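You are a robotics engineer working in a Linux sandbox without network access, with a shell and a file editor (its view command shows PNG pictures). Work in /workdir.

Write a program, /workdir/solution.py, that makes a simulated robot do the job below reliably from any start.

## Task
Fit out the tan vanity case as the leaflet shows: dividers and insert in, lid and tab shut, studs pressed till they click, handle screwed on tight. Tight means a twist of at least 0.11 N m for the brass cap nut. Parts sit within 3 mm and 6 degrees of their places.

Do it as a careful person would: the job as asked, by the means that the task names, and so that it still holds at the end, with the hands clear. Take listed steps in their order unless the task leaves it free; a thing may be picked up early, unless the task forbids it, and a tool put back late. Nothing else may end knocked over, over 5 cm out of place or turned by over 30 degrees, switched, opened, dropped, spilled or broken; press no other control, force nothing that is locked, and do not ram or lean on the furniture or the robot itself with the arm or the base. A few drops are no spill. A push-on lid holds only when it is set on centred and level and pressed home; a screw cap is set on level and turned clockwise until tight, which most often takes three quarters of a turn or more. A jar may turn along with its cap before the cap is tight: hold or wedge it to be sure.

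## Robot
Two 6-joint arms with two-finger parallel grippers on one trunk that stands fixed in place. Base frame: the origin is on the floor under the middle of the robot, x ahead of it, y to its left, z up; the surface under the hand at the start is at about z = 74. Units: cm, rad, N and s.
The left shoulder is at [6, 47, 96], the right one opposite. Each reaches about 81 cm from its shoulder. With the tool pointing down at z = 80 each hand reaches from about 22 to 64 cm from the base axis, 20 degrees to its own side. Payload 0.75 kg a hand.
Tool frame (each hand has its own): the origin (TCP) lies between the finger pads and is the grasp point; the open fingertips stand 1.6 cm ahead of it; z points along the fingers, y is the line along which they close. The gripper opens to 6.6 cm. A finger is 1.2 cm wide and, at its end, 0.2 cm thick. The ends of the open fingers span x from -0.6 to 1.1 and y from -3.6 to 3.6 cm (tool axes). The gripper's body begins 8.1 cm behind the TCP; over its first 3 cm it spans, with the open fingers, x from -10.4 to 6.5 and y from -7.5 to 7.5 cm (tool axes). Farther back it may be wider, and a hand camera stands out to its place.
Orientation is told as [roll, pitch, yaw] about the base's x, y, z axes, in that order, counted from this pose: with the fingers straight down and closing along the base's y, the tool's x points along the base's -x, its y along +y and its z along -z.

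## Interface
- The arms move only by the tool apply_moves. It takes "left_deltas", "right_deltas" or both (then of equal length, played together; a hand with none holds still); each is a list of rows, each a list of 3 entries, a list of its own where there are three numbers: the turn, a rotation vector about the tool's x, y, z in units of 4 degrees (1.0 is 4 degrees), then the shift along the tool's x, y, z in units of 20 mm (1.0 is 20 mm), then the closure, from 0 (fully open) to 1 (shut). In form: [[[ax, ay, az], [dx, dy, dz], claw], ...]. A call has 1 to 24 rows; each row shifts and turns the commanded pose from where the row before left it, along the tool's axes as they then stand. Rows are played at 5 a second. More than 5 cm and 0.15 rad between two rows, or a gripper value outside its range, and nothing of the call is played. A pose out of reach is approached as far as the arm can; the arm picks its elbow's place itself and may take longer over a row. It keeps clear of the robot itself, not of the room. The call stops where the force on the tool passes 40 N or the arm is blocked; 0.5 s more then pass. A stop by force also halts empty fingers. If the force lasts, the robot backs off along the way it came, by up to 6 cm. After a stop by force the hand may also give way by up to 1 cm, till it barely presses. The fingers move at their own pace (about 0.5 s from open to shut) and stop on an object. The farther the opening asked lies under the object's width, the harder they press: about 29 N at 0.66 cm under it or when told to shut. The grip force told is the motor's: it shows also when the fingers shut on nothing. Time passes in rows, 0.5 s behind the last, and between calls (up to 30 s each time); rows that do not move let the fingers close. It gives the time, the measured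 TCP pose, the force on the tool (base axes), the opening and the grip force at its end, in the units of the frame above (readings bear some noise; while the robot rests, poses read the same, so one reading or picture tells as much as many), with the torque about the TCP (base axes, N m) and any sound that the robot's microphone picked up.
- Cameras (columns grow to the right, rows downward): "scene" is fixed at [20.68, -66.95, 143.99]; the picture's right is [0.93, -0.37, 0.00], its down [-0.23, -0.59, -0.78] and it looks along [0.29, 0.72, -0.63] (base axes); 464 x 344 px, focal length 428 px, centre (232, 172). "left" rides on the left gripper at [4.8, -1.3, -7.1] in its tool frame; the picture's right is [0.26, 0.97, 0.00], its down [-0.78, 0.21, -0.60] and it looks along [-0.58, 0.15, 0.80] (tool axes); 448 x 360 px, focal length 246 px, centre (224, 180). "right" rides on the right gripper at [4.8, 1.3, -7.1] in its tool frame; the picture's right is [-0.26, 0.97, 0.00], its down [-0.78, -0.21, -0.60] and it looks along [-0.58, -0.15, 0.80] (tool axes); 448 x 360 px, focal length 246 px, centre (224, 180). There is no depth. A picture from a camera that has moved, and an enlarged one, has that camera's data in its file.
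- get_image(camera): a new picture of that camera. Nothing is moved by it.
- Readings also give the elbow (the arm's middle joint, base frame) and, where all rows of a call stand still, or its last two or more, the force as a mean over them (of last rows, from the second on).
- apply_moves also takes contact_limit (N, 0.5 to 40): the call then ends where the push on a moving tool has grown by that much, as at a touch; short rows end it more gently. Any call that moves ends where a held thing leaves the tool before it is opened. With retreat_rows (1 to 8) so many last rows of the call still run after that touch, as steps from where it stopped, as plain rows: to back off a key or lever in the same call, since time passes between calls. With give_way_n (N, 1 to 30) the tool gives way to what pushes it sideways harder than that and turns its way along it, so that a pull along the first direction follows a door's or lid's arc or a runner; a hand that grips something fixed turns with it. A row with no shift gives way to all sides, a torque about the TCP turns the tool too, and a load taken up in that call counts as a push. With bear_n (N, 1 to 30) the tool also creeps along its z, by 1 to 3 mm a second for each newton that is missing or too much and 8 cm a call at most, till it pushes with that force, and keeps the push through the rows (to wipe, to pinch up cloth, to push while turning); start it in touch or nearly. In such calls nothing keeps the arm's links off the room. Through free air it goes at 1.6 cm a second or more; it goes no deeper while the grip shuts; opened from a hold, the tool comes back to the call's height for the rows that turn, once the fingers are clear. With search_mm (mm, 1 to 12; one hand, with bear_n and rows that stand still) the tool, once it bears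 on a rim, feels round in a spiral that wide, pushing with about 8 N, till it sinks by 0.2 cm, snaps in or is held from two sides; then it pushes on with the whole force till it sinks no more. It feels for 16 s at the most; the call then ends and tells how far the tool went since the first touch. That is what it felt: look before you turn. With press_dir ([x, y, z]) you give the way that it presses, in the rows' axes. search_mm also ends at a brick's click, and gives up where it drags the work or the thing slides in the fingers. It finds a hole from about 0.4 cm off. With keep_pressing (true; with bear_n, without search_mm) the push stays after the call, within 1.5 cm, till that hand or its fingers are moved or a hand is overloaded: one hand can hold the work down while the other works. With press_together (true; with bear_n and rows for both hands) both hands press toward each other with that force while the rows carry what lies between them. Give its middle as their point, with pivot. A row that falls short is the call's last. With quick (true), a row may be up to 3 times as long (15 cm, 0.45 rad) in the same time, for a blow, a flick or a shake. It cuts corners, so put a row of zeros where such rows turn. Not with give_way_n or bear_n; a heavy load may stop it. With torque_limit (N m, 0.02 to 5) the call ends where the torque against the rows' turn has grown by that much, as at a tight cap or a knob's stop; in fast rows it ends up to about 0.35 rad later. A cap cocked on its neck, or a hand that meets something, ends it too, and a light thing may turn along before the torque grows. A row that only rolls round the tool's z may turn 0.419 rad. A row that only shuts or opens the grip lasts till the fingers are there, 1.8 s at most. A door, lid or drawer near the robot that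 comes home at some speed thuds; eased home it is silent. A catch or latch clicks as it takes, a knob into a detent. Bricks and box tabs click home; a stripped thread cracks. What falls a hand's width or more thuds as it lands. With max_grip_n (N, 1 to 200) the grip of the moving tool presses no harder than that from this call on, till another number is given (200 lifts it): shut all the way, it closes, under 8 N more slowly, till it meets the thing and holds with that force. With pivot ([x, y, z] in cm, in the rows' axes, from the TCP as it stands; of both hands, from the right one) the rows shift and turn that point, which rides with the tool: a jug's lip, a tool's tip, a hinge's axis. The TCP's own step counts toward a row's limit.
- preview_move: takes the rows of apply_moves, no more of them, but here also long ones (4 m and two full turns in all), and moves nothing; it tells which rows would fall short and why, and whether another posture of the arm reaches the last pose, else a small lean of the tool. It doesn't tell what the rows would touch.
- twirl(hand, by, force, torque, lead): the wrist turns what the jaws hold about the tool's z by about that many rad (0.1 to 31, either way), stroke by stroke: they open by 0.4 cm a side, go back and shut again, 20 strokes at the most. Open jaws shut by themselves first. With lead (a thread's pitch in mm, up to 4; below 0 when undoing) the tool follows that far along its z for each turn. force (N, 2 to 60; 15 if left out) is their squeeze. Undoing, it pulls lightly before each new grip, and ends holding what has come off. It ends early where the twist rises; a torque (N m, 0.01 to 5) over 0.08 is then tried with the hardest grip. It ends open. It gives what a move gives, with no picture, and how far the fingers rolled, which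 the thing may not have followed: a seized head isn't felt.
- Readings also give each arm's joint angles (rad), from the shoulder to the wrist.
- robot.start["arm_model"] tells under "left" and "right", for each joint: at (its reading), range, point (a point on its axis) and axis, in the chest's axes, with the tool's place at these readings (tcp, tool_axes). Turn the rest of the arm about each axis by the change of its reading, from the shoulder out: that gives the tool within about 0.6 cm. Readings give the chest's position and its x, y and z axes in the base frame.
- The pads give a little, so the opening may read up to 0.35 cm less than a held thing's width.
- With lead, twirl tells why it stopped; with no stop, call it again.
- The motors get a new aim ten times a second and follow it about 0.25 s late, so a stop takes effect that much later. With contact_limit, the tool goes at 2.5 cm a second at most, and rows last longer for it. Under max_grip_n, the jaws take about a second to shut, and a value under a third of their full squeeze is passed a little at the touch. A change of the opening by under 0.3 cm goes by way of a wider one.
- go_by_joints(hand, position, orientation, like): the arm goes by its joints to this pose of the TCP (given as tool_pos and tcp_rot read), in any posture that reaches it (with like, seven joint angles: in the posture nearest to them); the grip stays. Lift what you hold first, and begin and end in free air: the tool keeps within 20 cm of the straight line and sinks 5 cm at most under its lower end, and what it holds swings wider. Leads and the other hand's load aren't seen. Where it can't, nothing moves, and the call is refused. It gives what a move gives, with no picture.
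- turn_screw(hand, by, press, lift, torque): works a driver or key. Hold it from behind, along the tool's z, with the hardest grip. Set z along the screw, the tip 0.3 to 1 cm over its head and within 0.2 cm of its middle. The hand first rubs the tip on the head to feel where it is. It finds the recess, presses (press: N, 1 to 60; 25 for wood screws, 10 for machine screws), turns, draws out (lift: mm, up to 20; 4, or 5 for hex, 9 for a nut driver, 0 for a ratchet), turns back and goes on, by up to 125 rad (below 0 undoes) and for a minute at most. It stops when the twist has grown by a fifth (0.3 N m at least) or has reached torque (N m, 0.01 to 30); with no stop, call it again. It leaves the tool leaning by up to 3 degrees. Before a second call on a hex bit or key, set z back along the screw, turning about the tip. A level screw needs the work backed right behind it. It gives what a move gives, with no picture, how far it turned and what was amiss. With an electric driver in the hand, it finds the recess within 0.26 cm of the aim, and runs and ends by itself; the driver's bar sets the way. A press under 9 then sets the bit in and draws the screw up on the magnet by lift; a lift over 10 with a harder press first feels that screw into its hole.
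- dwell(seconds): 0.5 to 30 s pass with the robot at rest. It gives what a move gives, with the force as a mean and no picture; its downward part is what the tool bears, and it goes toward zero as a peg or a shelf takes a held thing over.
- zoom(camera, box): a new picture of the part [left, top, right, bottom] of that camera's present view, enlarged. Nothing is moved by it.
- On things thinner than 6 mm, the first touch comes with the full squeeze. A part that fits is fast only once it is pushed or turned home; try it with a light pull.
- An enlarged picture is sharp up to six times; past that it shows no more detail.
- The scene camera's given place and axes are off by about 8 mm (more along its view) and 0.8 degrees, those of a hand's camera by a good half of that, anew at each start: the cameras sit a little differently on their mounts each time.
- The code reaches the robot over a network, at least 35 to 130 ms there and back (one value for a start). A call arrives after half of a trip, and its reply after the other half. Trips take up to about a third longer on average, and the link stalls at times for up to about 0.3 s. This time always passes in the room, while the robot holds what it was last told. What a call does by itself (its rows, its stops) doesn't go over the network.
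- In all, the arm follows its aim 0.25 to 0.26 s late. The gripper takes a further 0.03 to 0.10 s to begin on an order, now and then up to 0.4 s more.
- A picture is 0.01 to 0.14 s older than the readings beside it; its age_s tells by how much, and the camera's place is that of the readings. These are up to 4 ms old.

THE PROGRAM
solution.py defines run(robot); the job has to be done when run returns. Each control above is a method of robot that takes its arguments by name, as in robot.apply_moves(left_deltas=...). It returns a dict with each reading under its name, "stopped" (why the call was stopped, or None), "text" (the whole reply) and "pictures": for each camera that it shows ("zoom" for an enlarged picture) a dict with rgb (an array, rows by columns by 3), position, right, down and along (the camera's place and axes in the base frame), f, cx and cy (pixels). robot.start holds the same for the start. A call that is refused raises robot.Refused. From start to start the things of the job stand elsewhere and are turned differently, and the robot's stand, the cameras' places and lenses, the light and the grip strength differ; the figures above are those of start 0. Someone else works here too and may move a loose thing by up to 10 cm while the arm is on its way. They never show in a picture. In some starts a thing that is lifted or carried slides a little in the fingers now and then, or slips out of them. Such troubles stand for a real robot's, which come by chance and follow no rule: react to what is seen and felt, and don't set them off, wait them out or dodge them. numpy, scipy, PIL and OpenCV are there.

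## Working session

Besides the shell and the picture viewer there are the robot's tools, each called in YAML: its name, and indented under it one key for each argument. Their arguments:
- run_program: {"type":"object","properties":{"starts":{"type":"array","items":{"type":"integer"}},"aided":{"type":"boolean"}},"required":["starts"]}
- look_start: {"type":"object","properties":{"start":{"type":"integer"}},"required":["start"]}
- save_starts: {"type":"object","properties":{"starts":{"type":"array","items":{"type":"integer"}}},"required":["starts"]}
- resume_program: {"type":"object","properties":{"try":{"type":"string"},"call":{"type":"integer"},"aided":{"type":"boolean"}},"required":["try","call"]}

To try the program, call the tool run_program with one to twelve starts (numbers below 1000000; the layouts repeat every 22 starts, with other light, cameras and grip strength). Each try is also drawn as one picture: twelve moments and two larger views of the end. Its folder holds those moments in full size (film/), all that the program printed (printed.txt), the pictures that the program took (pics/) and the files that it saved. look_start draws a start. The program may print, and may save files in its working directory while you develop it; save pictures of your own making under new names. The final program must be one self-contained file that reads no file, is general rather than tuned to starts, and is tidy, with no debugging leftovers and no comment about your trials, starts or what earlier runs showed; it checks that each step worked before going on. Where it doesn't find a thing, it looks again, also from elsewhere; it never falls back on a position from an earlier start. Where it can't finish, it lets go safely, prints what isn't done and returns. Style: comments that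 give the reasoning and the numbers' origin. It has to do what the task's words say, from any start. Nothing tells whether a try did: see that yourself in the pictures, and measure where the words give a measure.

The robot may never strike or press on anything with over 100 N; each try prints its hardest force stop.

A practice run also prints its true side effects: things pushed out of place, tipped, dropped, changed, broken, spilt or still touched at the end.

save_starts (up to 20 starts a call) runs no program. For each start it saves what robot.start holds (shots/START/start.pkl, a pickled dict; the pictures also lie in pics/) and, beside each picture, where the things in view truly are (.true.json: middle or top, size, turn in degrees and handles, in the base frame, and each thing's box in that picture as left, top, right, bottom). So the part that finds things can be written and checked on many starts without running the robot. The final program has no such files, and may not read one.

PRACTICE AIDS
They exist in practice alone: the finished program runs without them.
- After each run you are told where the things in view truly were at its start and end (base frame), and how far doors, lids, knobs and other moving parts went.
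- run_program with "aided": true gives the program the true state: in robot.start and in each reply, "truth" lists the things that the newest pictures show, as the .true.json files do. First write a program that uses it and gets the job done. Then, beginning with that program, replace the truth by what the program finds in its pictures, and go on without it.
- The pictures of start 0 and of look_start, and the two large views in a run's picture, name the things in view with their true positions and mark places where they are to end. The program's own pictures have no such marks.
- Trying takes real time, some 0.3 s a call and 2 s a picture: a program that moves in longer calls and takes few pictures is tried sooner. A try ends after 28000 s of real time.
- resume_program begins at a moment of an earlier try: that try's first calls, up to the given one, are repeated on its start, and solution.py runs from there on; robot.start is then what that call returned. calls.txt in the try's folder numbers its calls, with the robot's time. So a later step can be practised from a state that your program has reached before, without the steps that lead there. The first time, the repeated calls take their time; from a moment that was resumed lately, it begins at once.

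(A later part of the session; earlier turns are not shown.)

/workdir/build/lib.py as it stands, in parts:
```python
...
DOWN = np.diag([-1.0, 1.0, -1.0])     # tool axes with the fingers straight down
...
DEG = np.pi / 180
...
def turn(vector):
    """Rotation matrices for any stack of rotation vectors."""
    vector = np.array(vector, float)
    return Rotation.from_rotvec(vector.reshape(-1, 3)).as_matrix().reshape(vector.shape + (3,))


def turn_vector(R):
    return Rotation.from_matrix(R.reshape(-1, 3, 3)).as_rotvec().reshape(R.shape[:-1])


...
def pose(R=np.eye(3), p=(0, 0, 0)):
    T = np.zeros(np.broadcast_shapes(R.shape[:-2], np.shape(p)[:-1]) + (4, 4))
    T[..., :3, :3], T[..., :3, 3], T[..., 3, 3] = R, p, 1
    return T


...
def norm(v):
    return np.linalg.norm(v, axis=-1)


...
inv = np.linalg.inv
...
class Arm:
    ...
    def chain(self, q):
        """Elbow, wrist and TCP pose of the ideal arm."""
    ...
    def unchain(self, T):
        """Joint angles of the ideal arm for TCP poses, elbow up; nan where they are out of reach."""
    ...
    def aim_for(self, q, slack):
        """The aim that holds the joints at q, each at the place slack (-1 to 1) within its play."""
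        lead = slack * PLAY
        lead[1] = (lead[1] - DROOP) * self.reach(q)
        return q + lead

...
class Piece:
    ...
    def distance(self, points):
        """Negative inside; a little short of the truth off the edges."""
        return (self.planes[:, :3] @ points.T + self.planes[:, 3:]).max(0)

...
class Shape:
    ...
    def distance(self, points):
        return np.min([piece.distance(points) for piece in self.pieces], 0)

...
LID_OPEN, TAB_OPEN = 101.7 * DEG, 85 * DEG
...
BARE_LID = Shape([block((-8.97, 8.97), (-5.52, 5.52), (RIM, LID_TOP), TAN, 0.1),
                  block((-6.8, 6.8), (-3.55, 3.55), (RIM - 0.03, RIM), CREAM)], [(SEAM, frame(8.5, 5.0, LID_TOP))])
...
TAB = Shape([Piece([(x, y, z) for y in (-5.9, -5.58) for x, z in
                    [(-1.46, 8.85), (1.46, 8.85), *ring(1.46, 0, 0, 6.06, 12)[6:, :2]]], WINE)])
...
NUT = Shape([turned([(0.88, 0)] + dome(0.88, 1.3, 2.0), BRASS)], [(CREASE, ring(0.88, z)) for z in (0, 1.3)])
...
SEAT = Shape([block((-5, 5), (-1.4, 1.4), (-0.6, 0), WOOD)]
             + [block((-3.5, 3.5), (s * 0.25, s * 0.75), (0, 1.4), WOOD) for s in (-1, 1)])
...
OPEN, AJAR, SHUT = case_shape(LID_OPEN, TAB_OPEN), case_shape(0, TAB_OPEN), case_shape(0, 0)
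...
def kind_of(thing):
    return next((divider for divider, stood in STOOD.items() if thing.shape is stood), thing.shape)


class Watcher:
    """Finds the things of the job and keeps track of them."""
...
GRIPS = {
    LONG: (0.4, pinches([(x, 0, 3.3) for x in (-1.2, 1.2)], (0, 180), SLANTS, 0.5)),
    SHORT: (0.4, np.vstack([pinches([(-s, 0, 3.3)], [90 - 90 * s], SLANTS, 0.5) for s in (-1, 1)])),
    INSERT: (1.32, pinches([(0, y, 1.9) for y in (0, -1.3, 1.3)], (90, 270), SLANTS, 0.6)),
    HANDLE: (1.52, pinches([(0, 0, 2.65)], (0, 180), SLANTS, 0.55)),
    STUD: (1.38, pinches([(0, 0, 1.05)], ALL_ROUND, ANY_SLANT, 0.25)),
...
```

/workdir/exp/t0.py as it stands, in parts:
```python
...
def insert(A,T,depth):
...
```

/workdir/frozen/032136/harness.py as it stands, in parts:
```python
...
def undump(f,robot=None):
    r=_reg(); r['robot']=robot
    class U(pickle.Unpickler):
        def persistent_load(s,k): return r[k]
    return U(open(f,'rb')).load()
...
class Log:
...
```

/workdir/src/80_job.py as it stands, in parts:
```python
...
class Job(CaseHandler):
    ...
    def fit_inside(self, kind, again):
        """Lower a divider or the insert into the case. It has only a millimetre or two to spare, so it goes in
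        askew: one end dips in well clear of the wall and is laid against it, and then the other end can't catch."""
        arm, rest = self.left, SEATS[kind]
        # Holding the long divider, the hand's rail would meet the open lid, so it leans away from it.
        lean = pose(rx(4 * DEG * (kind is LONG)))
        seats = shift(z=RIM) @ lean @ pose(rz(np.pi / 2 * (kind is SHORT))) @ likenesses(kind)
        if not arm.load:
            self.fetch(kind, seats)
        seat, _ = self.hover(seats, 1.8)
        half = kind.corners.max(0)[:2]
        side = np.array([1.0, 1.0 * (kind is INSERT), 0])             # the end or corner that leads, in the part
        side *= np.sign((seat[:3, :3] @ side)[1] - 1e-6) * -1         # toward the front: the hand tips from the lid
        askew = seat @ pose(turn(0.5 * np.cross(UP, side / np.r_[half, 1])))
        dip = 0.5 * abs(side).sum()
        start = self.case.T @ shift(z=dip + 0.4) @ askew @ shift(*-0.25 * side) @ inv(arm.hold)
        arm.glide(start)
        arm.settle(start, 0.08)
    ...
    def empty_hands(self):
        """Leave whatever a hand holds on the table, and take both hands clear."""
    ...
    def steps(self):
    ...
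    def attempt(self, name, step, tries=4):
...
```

run_program:
  starts: [0,1,2,3,5,7,9,11]
  aided: true

```text
start 0: the program ran to its end; ended at 242 s after 135 calls; force stops 0; side effects: vc long is still touched; picture: runs/028_start0/film.png
truly, at the start (base frame, cm): tan vanity case middle [52.2, 9.4, 77.9], turned 72.0 degrees; long divider middle [52.7, 27.9, 76.8], turned 9.0 degrees; short divider middle [53.4, 23.5, 76.8], turned 9.0 degrees; cream jewellery insert middle [35.5, 4.2, 75.3], turned 95.0 degrees; leather handle middle [32.0, 23.1, 75.5], turned -106.0 degrees; brass handle collar middle [52.2, -14.2, 75.3], turned 59.0 degrees; brass handle collar middle [29.8, -8.1, 74.3], turned 56.0 degrees; brass cap nut middle [53.4, -23.4, 74.9], turned 177.0 degrees; brass cap nut middle [35.8, -24.2, 75.0], turned 75.0 degrees; brass corner stud middle [53.8, -25.8, 74.8], turned -50.0 degrees; brass corner stud middle [46.2, -24.7, 74.8], turned -14.0 degrees; brass corner stud middle [62.2, -17.1, 74.8], turned 111.0 degrees; brass corner stud middle [28.5, -14.4, 74.8], turned -176.0 degrees; closing tab middle [43.4, 12.3, 94.7], turned to 85.0 degrees (shut 0.0, open 100.0); vanity case lid middle [45.1, 11.7, 87.1], turned to 102.0 degrees (shut 0.0, open 102.0); divider stand middle [53.1, 25.7, 75.0], turned -81.0 degrees
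truly, at the end (base frame, cm): tan vanity case middle [34.0, 25.7, 77.9], turned 96.0 degrees; long divider middle [34.3, 25.8, 85.9], turned -84.0 degrees; short divider middle [53.4, 23.5, 76.8], turned 9.0 degrees; cream jewellery insert middle [35.5, 4.2, 75.3], turned 95.0 degrees; leather handle middle [50.0, 37.9, 75.5], turned 180.0 degrees; brass handle collar middle [52.2, -14.2, 75.3], turned 59.0 degrees; brass handle collar middle [29.8, -8.1, 74.3], turned 56.0 degrees; brass cap nut middle [53.4, -23.4, 74.9], turned 177.0 degrees; brass cap nut middle [35.8, -24.2, 75.0], turned 75.0 degrees; brass corner stud middle [53.8, -25.8, 74.8], turned -50.0 degrees; brass corner stud middle [46.2, -24.7, 74.8], turned -14.0 degrees; brass corner stud middle [62.2, -17.1, 74.8], turned 111.0 degrees; brass corner stud middle [28.5, -14.4, 74.8], turned -176.0 degrees; vanity case lid middle [26.6, 24.9, 87.1], turned to 102.0 degrees (shut 0.0, open 102.0); closing tab middle [24.8, 24.8, 94.7], turned to 85.1 degrees (shut 0.0, open 100.0); divider stand middle [53.1, 25.7, 75.0], turned -81.0 degrees
truly, parts that move: closing tab turns from 0 (shut) to 100 (open) degrees: 85 at the start, 85 to 85.1 on the way, 85.1 at the end; vanity case lid turns from 0 (shut) to 102 (open) degrees: 102 at the start, 100.7 to 102 on the way, 102 at the end

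start 1: the program ran to its end; ended at 251 s after 139 calls; force stops 0; side effects: vc long is still touched; picture: runs/028_start1/film.png
truly, at the start (base frame, cm): tan vanity case middle [45.5, 17.0, 77.9], turned 0.0 degrees; long divider middle [34.1, 35.4, 76.8], turned 12.0 degrees; short divider middle [35.0, 31.1, 76.8], turned 12.0 degrees; cream jewellery insert middle [29.2, 17.8, 75.3], turned -93.0 degrees; leather handle middle [47.7, 36.1, 75.5], turned 106.0 degrees; brass handle collar middle [45.9, 6.2, 74.3], turned -87.0 degrees; brass handle collar middle [62.1, -6.8, 74.3], turned 107.0 degrees; brass cap nut middle [38.4, 7.7, 75.0], turned -131.0 degrees; brass cap nut middle [36.8, 2.5, 74.9], turned -6.0 degrees; brass corner stud middle [43.1, -17.9, 74.8], turned -157.0 degrees; brass corner stud middle [64.0, 13.7, 74.8], turned 123.0 degrees; closing tab middle [45.5, 26.2, 94.7], turned to 85.0 degrees (shut 0.0, open 100.0); vanity case lid middle [45.5, 24.5, 87.1], turned to 102.0 degrees (shut 0.0, open 102.0); fittings board middle [40.5, -4.5, 74.5], turned -90.0 degrees; roller cheek middle [43.5, -23.5, 76.3], turned -90.0 degrees; white paint trough middle [28.7, -29.5, 75.5], turned -90.0 degrees
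truly, at the end (base frame, cm): tan vanity case middle [50.4, 25.9, 77.9], turned -157.0 degrees; long divider middle [50.0, 26.0, 85.6], turned 23.0 degrees; short divider middle [35.0, 31.1, 76.8], turned 12.0 degrees; cream jewellery insert middle [29.2, 17.8, 75.3], turned -93.0 degrees; leather handle middle [46.4, 45.9, 75.5], turned -1.0 degrees; brass handle collar middle [45.9, 6.2, 74.3], turned -87.0 degrees; brass handle collar middle [62.1, -6.8, 74.3], turned 107.0 degrees; brass cap nut middle [38.4, 7.7, 75.0], turned -131.0 degrees; brass cap nut middle [36.8, 2.5, 74.9], turned -6.0 degrees; brass corner stud middle [43.1, -17.9, 74.8], turned -157.0 degrees; vanity case lid middle [53.3, 19.0, 87.1], turned to 102.0 degrees (shut 0.0, open 102.0); closing tab middle [54.0, 17.4, 94.7], turned to 85.2 degrees (shut 0.0, open 100.0); divider stand middle [34.6, 33.2, 75.0], turned -78.0 degrees; leaflet middle [70.6, 39.9, 87.3], turned -88.0 degrees; trough lid middle [27.5, -40.8, 75.2], turned -90.0 degrees; white paint trough middle [28.7, -29.5, 75.5], turned -90.0 degrees
truly, parts that move: closing tab turns from 0 (shut) to 100 (open) degrees: 85 at the start, 85 to 85.2 on the way, 85.2 at the end; vanity case lid turns from 0 (shut) to 102 (open) degrees: 102 at the start, 102 to 102 on the way, 102 at the end

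start 2: the program ran to its end; ended at 192 s after 112 calls; force stops 0; side effects: vc long is still touched; picture: runs/028_start2/film.png
truly, at the start (base frame, cm): tan vanity case middle [53.7, 24.3, 77.9], turned 171.0 degrees; long divider middle [46.6, 52.6, 76.8], turned -12.0 degrees; short divider middle [45.7, 48.3, 76.8], turned -12.0 degrees; cream jewellery insert middle [36.3, 17.7, 75.3], turned -87.0 degrees; leather handle middle [35.5, 41.1, 75.5], turned -176.0 degrees; brass handle collar middle [42.1, -14.1, 74.3], turned 0.0 degrees; brass handle collar middle [35.6, -10.8, 74.3], turned -170.0 degrees; brass cap nut middle [59.4, -5.4, 75.0], turned -53.0 degrees; brass cap nut middle [47.7, -12.1, 75.0], turned 6.0 degrees; brass corner stud middle [52.6, 37.7, 74.8], turned 116.0 degrees; brass corner stud middle [27.4, -4.3, 74.8], turned 60.0 degrees; closing tab middle [52.3, 15.2, 94.7], turned to 85.0 degrees (shut 0.0, open 100.0); vanity case lid middle [52.6, 16.9, 87.1], turned to 102.0 degrees (shut 0.0, open 102.0); white paint trough middle [33.7, -24.5, 75.5], turned -90.0 degrees; roller cheek middle [48.5, -18.5, 76.3], turned -90.0 degrees; fittings board middle [45.5, 0.5, 74.5], turned -90.0 degrees
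truly, at the end (base frame, cm): tan vanity case middle [52.5, 27.9, 77.9], turned -168.0 degrees; long divider middle [52.5, 28.2, 85.9], turned 12.0 degrees; short divider middle [45.7, 48.2, 76.8], turned -12.0 degrees; cream jewellery insert middle [36.3, 17.7, 75.3], turned -87.0 degrees; leather handle middle [35.5, 41.1, 75.5], turned -176.0 degrees; brass handle collar middle [42.1, -14.1, 74.3], turned 0.0 degrees; brass handle collar middle [35.6, -10.8, 74.3], turned -170.0 degrees; brass cap nut middle [59.4, -5.4, 75.0], turned -53.0 degrees; brass cap nut middle [47.7, -12.1, 75.0], turned 6.0 degrees; brass corner stud middle [52.6, 37.7, 74.8], turned 116.0 degrees; brass corner stud middle [27.4, -4.3, 74.8], turned 60.0 degrees; vanity case lid middle [54.1, 20.5, 87.1], turned to 102.0 degrees (shut 0.0, open 102.0); closing tab middle [54.4, 18.9, 94.7], turned to 85.0 degrees (shut 0.0, open 100.0); divider stand middle [46.2, 50.4, 75.0], turned -102.0 degrees; leaflet middle [79.9, 37.1, 87.3], turned -85.0 degrees; trough lid middle [32.5, -35.8, 75.2], turned -90.0 degrees
truly, parts that move: closing tab turns from 0 (shut) to 100 (open) degrees: 85 at the start, 85 to 85 on the way, 85 at the end; vanity case lid turns from 0 (shut) to 102 (open) degrees: 102 at the start, 102 to 102 on the way, 102 at the end

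start 3: the program ran to its end; ended at 204 s after 114 calls; force stops 0; side effects: vc long is still touched; picture: runs/028_start3/film.png
truly, at the start (base frame, cm): tan vanity case middle [54.0, 5.3, 77.9], turned 95.0 degrees; long divider middle [30.8, 26.4, 76.8], turned 19.0 degrees; short divider middle [32.2, 22.2, 76.8], turned 19.0 degrees; cream jewellery insert middle [37.5, 2.6, 75.3], turned -117.0 degrees; leather handle middle [50.4, 23.7, 75.5], turned -4.0 degrees; brass handle collar middle [48.2, -14.2, 75.3], turned -15.0 degrees; brass handle collar middle [31.1, -27.5, 74.3], turned -152.0 degrees; brass cap nut middle [26.9, -15.2, 75.0], turned 175.0 degrees; brass cap nut middle [58.3, -20.9, 75.0], turned 167.0 degrees; brass corner stud middle [24.6, -0.5, 74.8], turned 128.0 degrees; brass corner stud middle [23.0, -4.4, 74.8], turned -76.0 degrees; brass corner stud middle [33.4, 16.6, 74.8], turned -19.0 degrees; brass corner stud middle [55.5, -7.3, 74.8], turned 81.0 degrees; closing tab middle [44.8, 4.5, 94.7], turned to 85.0 degrees (shut 0.0, open 100.0); vanity case lid middle [46.5, 4.6, 87.1], turned to 102.0 degrees (shut 0.0, open 102.0); divider stand middle [31.5, 24.3, 75.0], turned -71.0 degrees
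truly, at the end (base frame, cm): tan vanity case middle [51.7, 36.5, 77.9], turned 12.0 degrees; long divider middle [51.3, 36.4, 85.6], turned 12.0 degrees; short divider middle [32.2, 22.2, 76.8], turned 19.0 degrees; cream jewellery insert middle [37.5, 2.6, 75.3], turned -117.0 degrees; leather handle middle [50.4, 23.7, 75.5], turned -4.0 degrees; brass handle collar middle [48.2, -14.2, 75.3], turned -15.0 degrees; brass handle collar middle [31.1, -27.5, 74.3], turned -152.0 degrees; brass cap nut middle [26.9, -15.2, 75.0], turned 175.0 degrees; brass cap nut middle [58.3, -20.9, 75.0], turned 167.0 degrees; brass corner stud middle [24.6, -0.5, 74.8], turned 128.0 degrees; brass corner stud middle [23.0, -4.4, 74.8], turned -76.0 degrees; brass corner stud middle [33.4, 16.6, 74.8], turned -19.0 degrees; brass corner stud middle [55.5, -7.3, 74.8], turned 81.0 degrees; vanity case lid middle [50.2, 43.8, 87.1], turned to 102.0 degrees (shut 0.0, open 102.0); brown oil bottle middle [30.8, 43.3, 77.3], turned -90.0 degrees; blue gift box middle [45.6, 59.0, 75.2], turned -90.0 degrees
truly, parts that move: closing tab turns from 0 (shut) to 100 (open) degrees: 85 at the start, 85 to 85 on the way, 85 at the end; vanity case lid turns from 0 (shut) to 102 (open) degrees: 102 at the start, 100.9 to 102 on the way, 102 at the end

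start 5: the program ran to its end; ended at 206 s after 112 calls; force stops 0; side effects: vc long is still touched; picture: runs/028_start5/film.png
truly, at the start (base frame, cm): tan vanity case middle [44.9, 18.1, 77.9], turned 84.0 degrees; long divider middle [47.1, 39.4, 76.8], turned 2.0 degrees; short divider middle [47.3, 35.0, 76.8], turned 2.0 degrees; cream jewellery insert middle [30.6, 9.2, 75.3], turned -100.0 degrees; leather handle middle [30.7, 29.3, 75.5], turned -60.0 degrees; brass handle collar middle [58.9, 6.9, 74.3], turned -120.0 degrees; brass handle collar middle [36.9, -14.5, 75.3], turned -136.0 degrees; brass cap nut middle [45.6, -12.4, 76.0], turned -23.0 degrees; brass cap nut middle [59.3, -21.5, 75.0], turned -102.0 degrees; brass corner stud middle [63.3, -13.0, 74.8], turned 66.0 degrees; brass corner stud middle [39.9, -0.3, 74.8], turned 6.0 degrees; brass corner stud middle [26.4, -3.8, 74.8], turned -98.0 degrees; brass corner stud middle [42.5, 5.5, 74.8], turned 170.0 degrees; closing tab middle [35.7, 19.1, 94.7], turned to 85.0 degrees (shut 0.0, open 100.0); vanity case lid middle [37.4, 19.0, 87.1], turned to 102.0 degrees (shut 0.0, open 102.0); divider stand middle [47.2, 37.2, 75.0], turned -88.0 degrees
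truly, at the end (base frame, cm): tan vanity case middle [47.7, 23.8, 77.9], turned 180.0 degrees; long divider middle [47.7, 24.1, 85.6], turned -1.0 degrees; short divider middle [47.3, 35.0, 76.8], turned 2.0 degrees; cream jewellery insert middle [30.6, 9.2, 75.3], turned -100.0 degrees; leather handle middle [30.7, 29.3, 75.5], turned -60.0 degrees; brass handle collar middle [58.9, 6.9, 74.3], turned -120.0 degrees; brass handle collar middle [36.9, -14.5, 75.3], turned -136.0 degrees; brass cap nut middle [45.6, -12.4, 76.0], turned -23.0 degrees; brass cap nut middle [59.3, -21.5, 75.0], turned -102.0 degrees; brass corner stud middle [63.3, -13.0, 74.8], turned 66.0 degrees; brass corner stud middle [39.9, -0.3, 74.8], turned 6.0 degrees; brass corner stud middle [26.4, -3.8, 74.8], turned -98.0 degrees; brass corner stud middle [42.5, 5.5, 74.8], turned 170.0 degrees; vanity case lid middle [47.7, 16.3, 87.1], turned to 102.0 degrees (shut 0.0, open 102.0); closing tab middle [47.7, 14.6, 94.7], turned to 85.1 degrees (shut 0.0, open 100.0); divider stand middle [47.2, 37.2, 75.0], turned -88.0 degrees
truly, parts that move: closing tab turns from 0 (shut) to 100 (open) degrees: 85 at the start, 85 to 85.1 on the way, 85.1 at the end; vanity case lid turns from 0 (shut) to 102 (open) degrees: 102 at the start, 102 to 102 on the way, 102 at the end

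start 7: the program ran to its end; ended at 193 s after 116 calls; force stops 0; side effects: vc long is still touched; picture: runs/028_start7/film.png
truly, at the start (base frame, cm): tan vanity case middle [61.5, 14.4, 77.9], turned 98.0 degrees; long divider middle [56.2, 43.0, 76.8], turned -38.0 degrees; short divider middle [53.5, 39.5, 76.8], turned -38.0 degrees; cream jewellery insert middle [32.4, 9.7, 75.3], turned -90.0 degrees; leather handle middle [37.4, 31.6, 75.5], turned -68.0 degrees; brass handle collar middle [49.1, -12.2, 75.1], turned -69.0 degrees; brass handle collar middle [41.7, 9.8, 74.3], turned 4.0 degrees; brass cap nut middle [50.2, 11.1, 75.0], turned -139.0 degrees; brass cap nut middle [50.7, -18.4, 75.0], turned 101.0 degrees; brass corner stud middle [32.9, -1.8, 74.8], turned -122.0 degrees; brass corner stud middle [39.5, -18.5, 74.8], turned -111.0 degrees; brass corner stud middle [47.6, 18.1, 74.8], turned 145.0 degrees; brass corner stud middle [40.9, 4.7, 74.8], turned -86.0 degrees; closing tab middle [52.4, 13.1, 94.7], turned to 85.0 degrees (shut 0.0, open 100.0); vanity case lid middle [54.1, 13.3, 87.1], turned to 102.0 degrees (shut 0.0, open 102.0); roller cheek middle [48.5, -23.5, 76.3], turned -90.0 degrees
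truly, at the end (base frame, cm): tan vanity case middle [50.0, 29.2, 77.9], turned 144.0 degrees; long divider middle [50.0, 29.4, 85.8], turned -37.0 degrees; short divider middle [53.4, 39.4, 76.8], turned -38.0 degrees; cream jewellery insert middle [32.4, 9.7, 75.3], turned -90.0 degrees; leather handle middle [37.4, 31.6, 75.5], turned -68.0 degrees; brass handle collar middle [49.1, -12.2, 75.1], turned -69.0 degrees; brass handle collar middle [41.7, 9.8, 74.3], turned 4.0 degrees; brass cap nut middle [50.2, 11.1, 75.0], turned -139.0 degrees; brass cap nut middle [50.7, -18.4, 75.0], turned 101.0 degrees; brass corner stud middle [39.5, -18.5, 74.8], turned -111.0 degrees; vanity case lid middle [45.6, 23.2, 87.1], turned to 102.0 degrees (shut 0.0, open 102.0); closing tab middle [44.6, 21.8, 94.7], turned to 85.1 degrees (shut 0.0, open 100.0); divider stand middle [54.8, 41.2, 75.0], turned -128.0 degrees; trough lid middle [32.5, -40.8, 75.2], turned -90.0 degrees; white paint trough middle [33.7, -29.5, 75.5], turned -90.0 degrees; red thumb nut middle [31.0, -56.5, 74.7], turned -90.0 degrees
truly, parts that move: closing tab turns from 0 (shut) to 100 (open) degrees: 85 at the start, 85 to 85.1 on the way, 85.1 at the end; vanity case lid turns from 0 (shut) to 102 (open) degrees: 102 at the start, 100.9 to 102 on the way, 102 at the end

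start 9: the program ran to its end; ended at 224 s after 117 calls; force stops 0; side effects: vc long is still touched; picture: runs/028_start9/film.png
truly, at the start (base frame, cm): tan vanity case middle [51.2, 23.0, 77.9], turned 13.0 degrees; long divider middle [50.3, 48.4, 76.8], turned -17.0 degrees; short divider middle [49.1, 44.2, 76.8], turned -17.0 degrees; cream jewellery insert middle [32.1, 20.1, 75.3], turned -87.0 degrees; leather handle middle [43.9, 36.6, 75.5], turned -165.0 degrees; brass handle collar middle [29.0, -4.2, 74.3], turned 164.0 degrees; brass handle collar middle [68.1, 16.0, 74.3], turned 144.0 degrees; brass cap nut middle [30.9, 5.1, 75.0], turned -108.0 degrees; brass cap nut middle [59.7, -2.6, 75.0], turned -148.0 degrees; brass corner stud middle [33.1, -14.6, 74.8], turned -102.0 degrees; brass corner stud middle [40.3, 12.3, 74.8], turned 49.0 degrees; closing tab middle [49.1, 32.0, 94.7], turned to 85.0 degrees (shut 0.0, open 100.0); vanity case lid middle [49.5, 30.3, 87.1], turned to 102.0 degrees (shut 0.0, open 102.0); fittings board middle [45.5, 0.5, 74.5], turned -90.0 degrees; roller cheek middle [48.5, -18.5, 76.3], turned -90.0 degrees; white paint trough middle [33.7, -24.5, 75.5], turned -90.0 degrees
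truly, at the end (base frame, cm): tan vanity case middle [49.7, 27.5, 77.9], turned -156.0 degrees; long divider middle [49.1, 27.5, 84.7], turned 23.0 degrees; short divider middle [49.0, 44.1, 76.8], turned -17.0 degrees; cream jewellery insert middle [32.1, 20.1, 75.3], turned -87.0 degrees; leather handle middle [43.9, 36.6, 75.5], turned -165.0 degrees; brass handle collar middle [29.0, -4.2, 74.3], turned 164.0 degrees; brass handle collar middle [68.1, 16.0, 74.3], turned 144.0 degrees; brass cap nut middle [30.9, 5.1, 75.0], turned -108.0 degrees; brass cap nut middle [59.7, -2.6, 75.0], turned -148.0 degrees; brass corner stud middle [33.1, -14.6, 74.8], turned -102.0 degrees; vanity case lid middle [52.7, 20.6, 87.1], turned to 102.0 degrees (shut 0.0, open 102.0); closing tab middle [53.4, 19.1, 94.7], turned to 85.1 degrees (shut 0.0, open 100.0); divider stand middle [49.7, 46.2, 75.0], turned -107.0 degrees; trough lid middle [32.5, -35.8, 75.2], turned -90.0 degrees; fittings board middle [45.5, 0.5, 74.5], turned -90.0 degrees; red thumb nut middle [31.0, -51.5, 74.7], turned -90.0 degrees
truly, parts that move: closing tab turns from 0 (shut) to 100 (open) degrees: 85 at the start, 85 to 85.1 on the way, 85.1 at the end; vanity case lid turns from 0 (shut) to 102 (open) degrees: 102 at the start, 102 to 102 on the way, 102 at the end

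start 11: the program ran to its end; ended at 158 s after 90 calls; force stops 0; side effects: vc long is still touched; picture: runs/028_start11/film.png
truly, at the start (base frame, cm): tan vanity case middle [43.6, 23.5, 77.9], turned -94.0 degrees; long divider middle [41.6, 55.2, 76.8], turned -31.0 degrees; short divider middle [39.3, 51.4, 76.8], turned -31.0 degrees; cream jewellery insert middle [29.4, 23.1, 75.3], turned -92.0 degrees; leather handle middle [38.6, 44.4, 75.5], turned -3.0 degrees; brass handle collar middle [52.6, 36.4, 74.3], turned 148.0 degrees; brass handle collar middle [54.8, 24.6, 74.3], turned -155.0 degrees; brass cap nut middle [39.9, 0.4, 76.0], turned 87.0 degrees; brass cap nut middle [23.7, 6.8, 75.0], turned -138.0 degrees; brass corner stud middle [43.4, -6.9, 74.8], turned -13.0 degrees; brass corner stud middle [44.6, 38.1, 74.8], turned 88.0 degrees; closing tab middle [52.8, 22.8, 94.7], turned to 85.0 degrees (shut 0.0, open 100.0); vanity case lid middle [51.0, 23.0, 87.1], turned to 102.0 degrees (shut 0.0, open 102.0); fittings board middle [41.7, 1.2, 74.5], turned -94.0 degrees; roller cheek middle [43.5, -13.5, 76.3], turned -90.0 degrees; divider stand middle [40.5, 53.3, 75.0], turned -121.0 degrees
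truly, at the end (base frame, cm): tan vanity case middle [43.6, 23.5, 77.9], turned -94.0 degrees; long divider middle [43.4, 23.9, 85.6], turned -94.0 degrees; short divider middle [39.3, 51.4, 76.8], turned -31.0 degrees; cream jewellery insert middle [29.4, 23.1, 75.3], turned -92.0 degrees; leather handle middle [38.6, 44.4, 75.5], turned -3.0 degrees; brass handle collar middle [52.6, 36.4, 74.3], turned 148.0 degrees; brass handle collar middle [54.8, 24.6, 74.3], turned -155.0 degrees; brass cap nut middle [39.9, 0.4, 76.0], turned 87.0 degrees; brass cap nut middle [23.7, 6.8, 75.0], turned -138.0 degrees; brass corner stud middle [44.6, 38.1, 74.8], turned 88.0 degrees; vanity case lid middle [51.0, 23.0, 87.1], turned to 102.0 degrees (shut 0.0, open 102.0); closing tab middle [52.8, 22.8, 94.7], turned to 85.0 degrees (shut 0.0, open 100.0); fittings board middle [41.7, 1.2, 74.5], turned -94.0 degrees; black bearing keeper middle [34.5, -46.8, 75.8], turned -90.0 degrees; red thumb nut middle [26.0, -46.5, 74.7], turned -90.0 degrees; trough lid middle [27.5, -30.8, 75.2], turned -90.0 degrees
truly, parts that move: closing tab turns from 0 (shut) to 100 (open) degrees: 85 at the start, 85 to 85 on the way, 85 at the end; vanity case lid turns from 0 (shut) to 102 (open) degrees: 102 at the start, 102 to 102 on the way, 102 at the end
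```

```bash
cd /workdir; tail -4 runs/028_start0/out.txt | cut -c1-150; sed -i 's/seat, _ = self.hover(seats, 1.8)/seat = self.hover(seats, 1.8)/' src/80_job.py; for s in 3 9; do tools/o 028_start$s 75 125 | grep -v "settle\|^ " | head -14 | cut -c1-130; done
cat > tools/fake.py <<'E'
# kinematic stand-in with believing "perception": catches coding errors and planner dead ends. usage: fake.py ckfile... ; env V=1 for notes
from dev import *
import harness, traceback
class Fake:
    class Refused(Exception): pass
    def __init__(s,J,start):
        s.J,s.start,s.t,s.n=J,start,0,0; s.r=dict(J.left.reply); s.r.update({k:v for k,v in J.right.reply.items() if k.startswith('right')}); s.cmd={a.name:a.command.copy() for a in J.arms}; s.q={a.name:a.q.copy() for a in J.arms}; s.gap={a.name:a.gap for a in J.arms}; s.shut={a.name:False for a in J.arms}; s.turned=0
        for a in J.arms: a.robot=s
    def apply_moves(s,**k):
        s.n+=1; s.r['stopped']=None
        for A in s.J.arms:
            h=A.name
            if h+'_deltas' not in k: continue
            assert 1<=len(k[h+'_deltas'])<=24
            for a,t,c in k[h+'_deltas']:
                assert norm(t)*2<=5 and norm(a)*4*DEG<=(0.15 if any(a[:2]) or any(t) else .419) and 0<=c<=1,(a,t,c)
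                s.cmd[h]=s.cmd[h]@pose(turn(np.array(a)*4*DEG),np.array(t)*2); q=A.unchain(s.cmd[h]); assert not np.isnan(q).any()
                assert abs(q-s.q[h]).max()<1.5,('jump',q,s.q[h])
                s.q[h]=np.clip(s.q[h],2*q-A.aim_for(q,np.ones(6)),2*q-A.aim_for(q,-np.ones(6))); s.t+=.2
                if 'torque_limit' in k:
                    s.turned+=abs(a[2])*4*DEG
                    if s.turned>33: s.turned=0; s.r['stopped']='torque'; s.cmd[h]=A.chain(s.q[h])[2]; break
            tip=A.tip(s.q[h])[:3,3]
            if c<1: s.gap[h]=6.6*(1-c)
            elif not s.shut[h]:
                t=min((t for t in s.J.bench.things if t.shape is not SEAT),key=lambda t:t.distance(tip[None])[0]-.9*(t.shape is NUT))
                s.gap[h]=2.9 if k.get('max_grip_n',200)<50 else 0 if len(k[h+'_deltas'])>1 else (1.4 if tip[2]>86 else .5) if t is s.J.case else GRIPS[kind_of(t)][0]-.1
            s.shut[h]=c==1
            T=A.chain(s.q[h])[2]; s.r.update({h+'_tool_pos':T[:3,3],h+'_tcp_rot':Rotation.from_matrix(T[:3,:3]@DOWN).as_euler('xyz'),h+'_joint angles':np.insert(s.q[h],2,0),h+'_opening':s.gap[h],h+'_torque':[0,0,.2]})
        s.t+=.65; s.r['time']=s.t; s.r['heard']='click snap'; return dict(s.r)
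    def get_image(s,camera,box=None):
        A=s.J.arms[camera=='right']; C=A.chain(s.q[camera])[2]@A.told_mount; p=dict(s.start['pictures'][camera],right=C[:3,0],down=C[:3,1],along=C[:3,2],position=C[:3,3]); s.t+=.3
        return {'pictures':{camera:p,'zoom':p}}
    zoom=get_image
def believe(t,views,others,spread,reach=.5,hands=True):
    assert len(spread)==6 and len(views); c=J.case; ang=-turn_vector((inv(c.T)@t.T)[:3,:3])[0]; lid=LID_OPEN*(c.shape is OPEN)
    if t.shape is OPEN and c.shape is not OPEN: return .1
    if t.shape is BARE_LID: return .6-.2*abs(ang-lid)
    if t.shape is TAB: return .6-.2*abs((ang-lid-TAB_OPEN*(c.shape is not SHUT)+np.pi)%(2*np.pi)-np.pi)
    return .6
lib.fit=believe; lib.Watcher.count_brass=lambda s,v,b:None
L=harness.Log.__new__(harness.Log); L.truth=None; L.log=[0]; L.n0=L.t=0
for f in os.environ['CK'].split():
    J,start=undump(f); F=Fake(J,start); ev=[]; t0=time.time()
    lib.note=L.note if os.environ.get('V') else lambda *a:ev.append('%s%.0f'%(a[1][0],a[2]) if a[0]=='relay' else '%.0f'%a[1] if a[0]=='fetch' else '')
    for name,step in list(J.steps())[J.at:]:
        ev.append(name.split()[-1][:4] if name[:3]=='the' else name[:4])
        if not J.attempt(name,step,1): J.attempt('hands',lambda again:J.empty_hands(),1)
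    J.empty_hands(); print(f.split('/')[-2],' '.join(filter(None,ev)),'| %.0f s, cpu %.0f'%(F.t,time.time()-t0))
E
cat > tools/fk <<'E'
#!/bin/bash
cd /workdir; tools/mk; cd build; export OMP_NUM_THREADS=1 OPENBLAS_NUM_THREADS=1
a=; b=; for s in "$@"; do f=$(ls /workdir/runs/*_start$s/ck_00[78]?.pkl | sort -t/ -k4,4r -k5,5 | head -1); t="$a $f"; a=$b; b=$t; done
CK="$a" python - <../tools/fake.py & CK="$b" python - <../tools/fake.py; wait
E
chmod +x tools/fk; tools/fk 0 1 2 3 5 6 7 8 9 10 11 2>&1 | tail -40
```

```text
    ^^^^^^^
ValueError: too many values to unpack (expected 2)

#135 242s end cpu 52
#78 138s case 0.63 [0.05 -0.9 0.46 0.04 -0.25 -0.1] Ca[53.29 5.31 77.93] y95.1 t0 (true [54 5.3 77.9] y95.0 t0)
#81 145s hover 0.62 [-0.26 0.97 -0.23 0.12 -0.1 0.11] Ca[53.28 5.41 77.91] y95.2 t0 (true [54 5.3 77.9] y95.0 t0)
#86 151s grip 1.36
#92 171s down [0.15 0.04 0.22] [-11.2, -1.2, -5.0]
#93 171s down [0.16 0.07 0.08] [-0.2, 1.6, 0.1]
#100 183s case 0.54 [-0.48 2.11 0.31 -0.07 -0.05 -0.78] Ca[50.96 36.55 77.94] y11.9 t0 (true [51.7 36.5 77.9] y12.0 t0)
#100 183s ===== 2 the long divider cpu 47
#104 190s confirm 0.59 Lo[30.1 26.44 76.83] y19.0 t0 (true [30.8 26.4 76.8] y19.0 t0)
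#104 190s fetch 0.03 0.00
#106 193s hover 0.45 [0.56 -0.53 0.02 0.05 -0.04 -0.01] Lo[30.15 26.38 76.83] y19.0 t0 (true [30.8 26.4 76.8] y19.0 t0)
#111 198s grip 0.29
#114 204s hold [0.49 0.42] [0.01 -0.07 0.08 -0.05 0.03 0.03] Lo[50.54 36.51 85.56] y12.2 t4 (true [51.3 36.4 85.6] y12.0 t4)
#114 204s case 0.70 [-0.29 -0.47 0.05 0.03 0.01 0.02] Ca[50.94 36.49 77.95] y11.9 t0 (true [51.7 36.5 77.9] y12.0 t0)
Traceback (most recent call last):
#78 145s case 0.55 [-0.23 -0.5 0.34 -0.1 -0.04 0.08] Ca[51.23 23.72 77.88] y14.2 t0 (true [51.2 23 77.9] y13.0 t0)
#81 153s hover 0.66 [0.28 0.11 0.1 0.02 0.06 -0.03] Ca[51.26 23.72 77.89] y14.2 t0 (true [51.2 23 77.9] y13.0 t0)
#88 160s grip 0.46
#96 192s down [0.33 0.06 0.29] [0.4, -0.2, -1.6]
#97 193s down [0.16 0.04 0] [-5.1, 2.2, 1.1]
#104 203s case 0.57 [1.2 0.65 0.08 0.28 0.01 0.86] Ca[49.7 28.19 77.9] y-155.5 t0 (true [49.7 27.5 77.9] y-156.0 t0)
#104 203s ===== 2 the long divider cpu 47
#108 211s confirm 0.60 Lo[50.02 49.13 76.82] y-15.8 t0 (true [50.3 48.4 76.8] y-17.0 t0)
#108 211s fetch 0.03 0.00
#110 214s hover 0.45 [0.63 -0.83 -0.12 -0.27 0.13 -0.07] Lo[50.09 49.05 76.81] y-15.9 t0 (true [50.3 48.4 76.8] y-17.0 t0)
#114 218s grip 0.29
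#117 224s hold [0.51 0.5] [0.08 -0.42 0.36 -0.87 0.12 0.45] Lo[49.3 28.21 85.71] y24.0 t3 (true [49.1 27.5 84.7] y23.0 t8)
#117 224s case 0.73 [0.15 -0.76 0.13 0.03 0.01 -0.09] Ca[49.72 28.13 77.91] y-155.6 t0 (true [49.7 27.5 77.9] y-156.0 t0)
Traceback (most recent call last):
028_start1 stan l0 divi 0 divi 0 inse 0 lid tab stud 0 stud 0 stud 3 stud inf r1 0 coll 0 coll inf r9 1 hand 0 cap  0 cap  inf l5 1 | 962 s, cpu 14
028_start3 stan divi 0 divi 0 inse 0 lid tab stud 0 stud 0 stud 0 stud inf r2 0 coll inf r1 1 coll inf r1 1 hand 0 cap  inf r0 0 cap  inf r1 0 | 994 s, cpu 13
026_start6 stan divi 0 divi 0 inse 0 lid tab stud 0 stud 0 stud 2 stud 3 coll 0 coll 0 hand 0 cap  0 cap  2 | 785 s, cpu 13
the insert: no clear way for the left arm
collar 1: neither hand can take the collar
collar 2: neither hand can take the collar
026_start8 stan l1 divi 0 divi 0 inse 0 lid tab stud 0 stud inf r4 0 stud inf r3 0 stud inf r2 0 coll inf coll inf hand 0 cap  inf r6 2 cap  inf r2 0 | 958 s, cpu 17
026_start10 stan l2 divi 0 divi 1 inse 0 lid tab stud 0 stud 0 stud 3 stud inf r1 0 coll 1 coll 1 hand 0 cap  0 cap  inf r1 0 | 902 s, cpu 14
cap nut 2: neither hand can take the cap nut
028_start0 stan l1 divi 0 divi 0 inse 0 lid tab stud 2 stud inf r1 0 stud inf r2 0 stud 1 coll 1 coll inf r2 1 hand 1 cap  inf r1 0 cap  inf | 879 s, cpu 14
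028_start2 stan divi 0 divi 0 inse 0 lid tab stud 0 stud 0 stud 0 stud inf l6 6 coll 3 coll 7 r2 1 hand 0 cap  inf r1 0 cap  inf r4 0 | 958 s, cpu 12
028_start5 stan divi 0 divi 0 inse 0 lid tab stud 0 stud 0 stud 0 stud inf r4 0 coll 4 coll 4 hand 0 cap  inf r1 0 cap  inf r1 0 | 922 s, cpu 13
028_start7 stan divi 0 divi 0 inse 0 lid tab stud 0 stud 0 stud 0 stud inf r1 0 coll 0 coll inf r2 0 hand 4 cap  0 cap  inf r1 0 | 912 s, cpu 13
collar 2: neither hand can take the collar
028_start9 stan divi 0 divi 0 inse 0 lid tab stud 0 stud 0 stud 0 stud 3 coll 0 coll inf hand 2 cap  0 cap  inf r7 0 | 814 s, cpu 11
the lid: the left hand can't get at the case
collar 2: neither hand can take the collar
028_start11 divi 0 divi 0 inse 0 lid tab stud 0 stud 1 stud 2 stud 3 coll 1 coll inf hand 0 cap  0 cap  0 | 698 s, cpu 8
```

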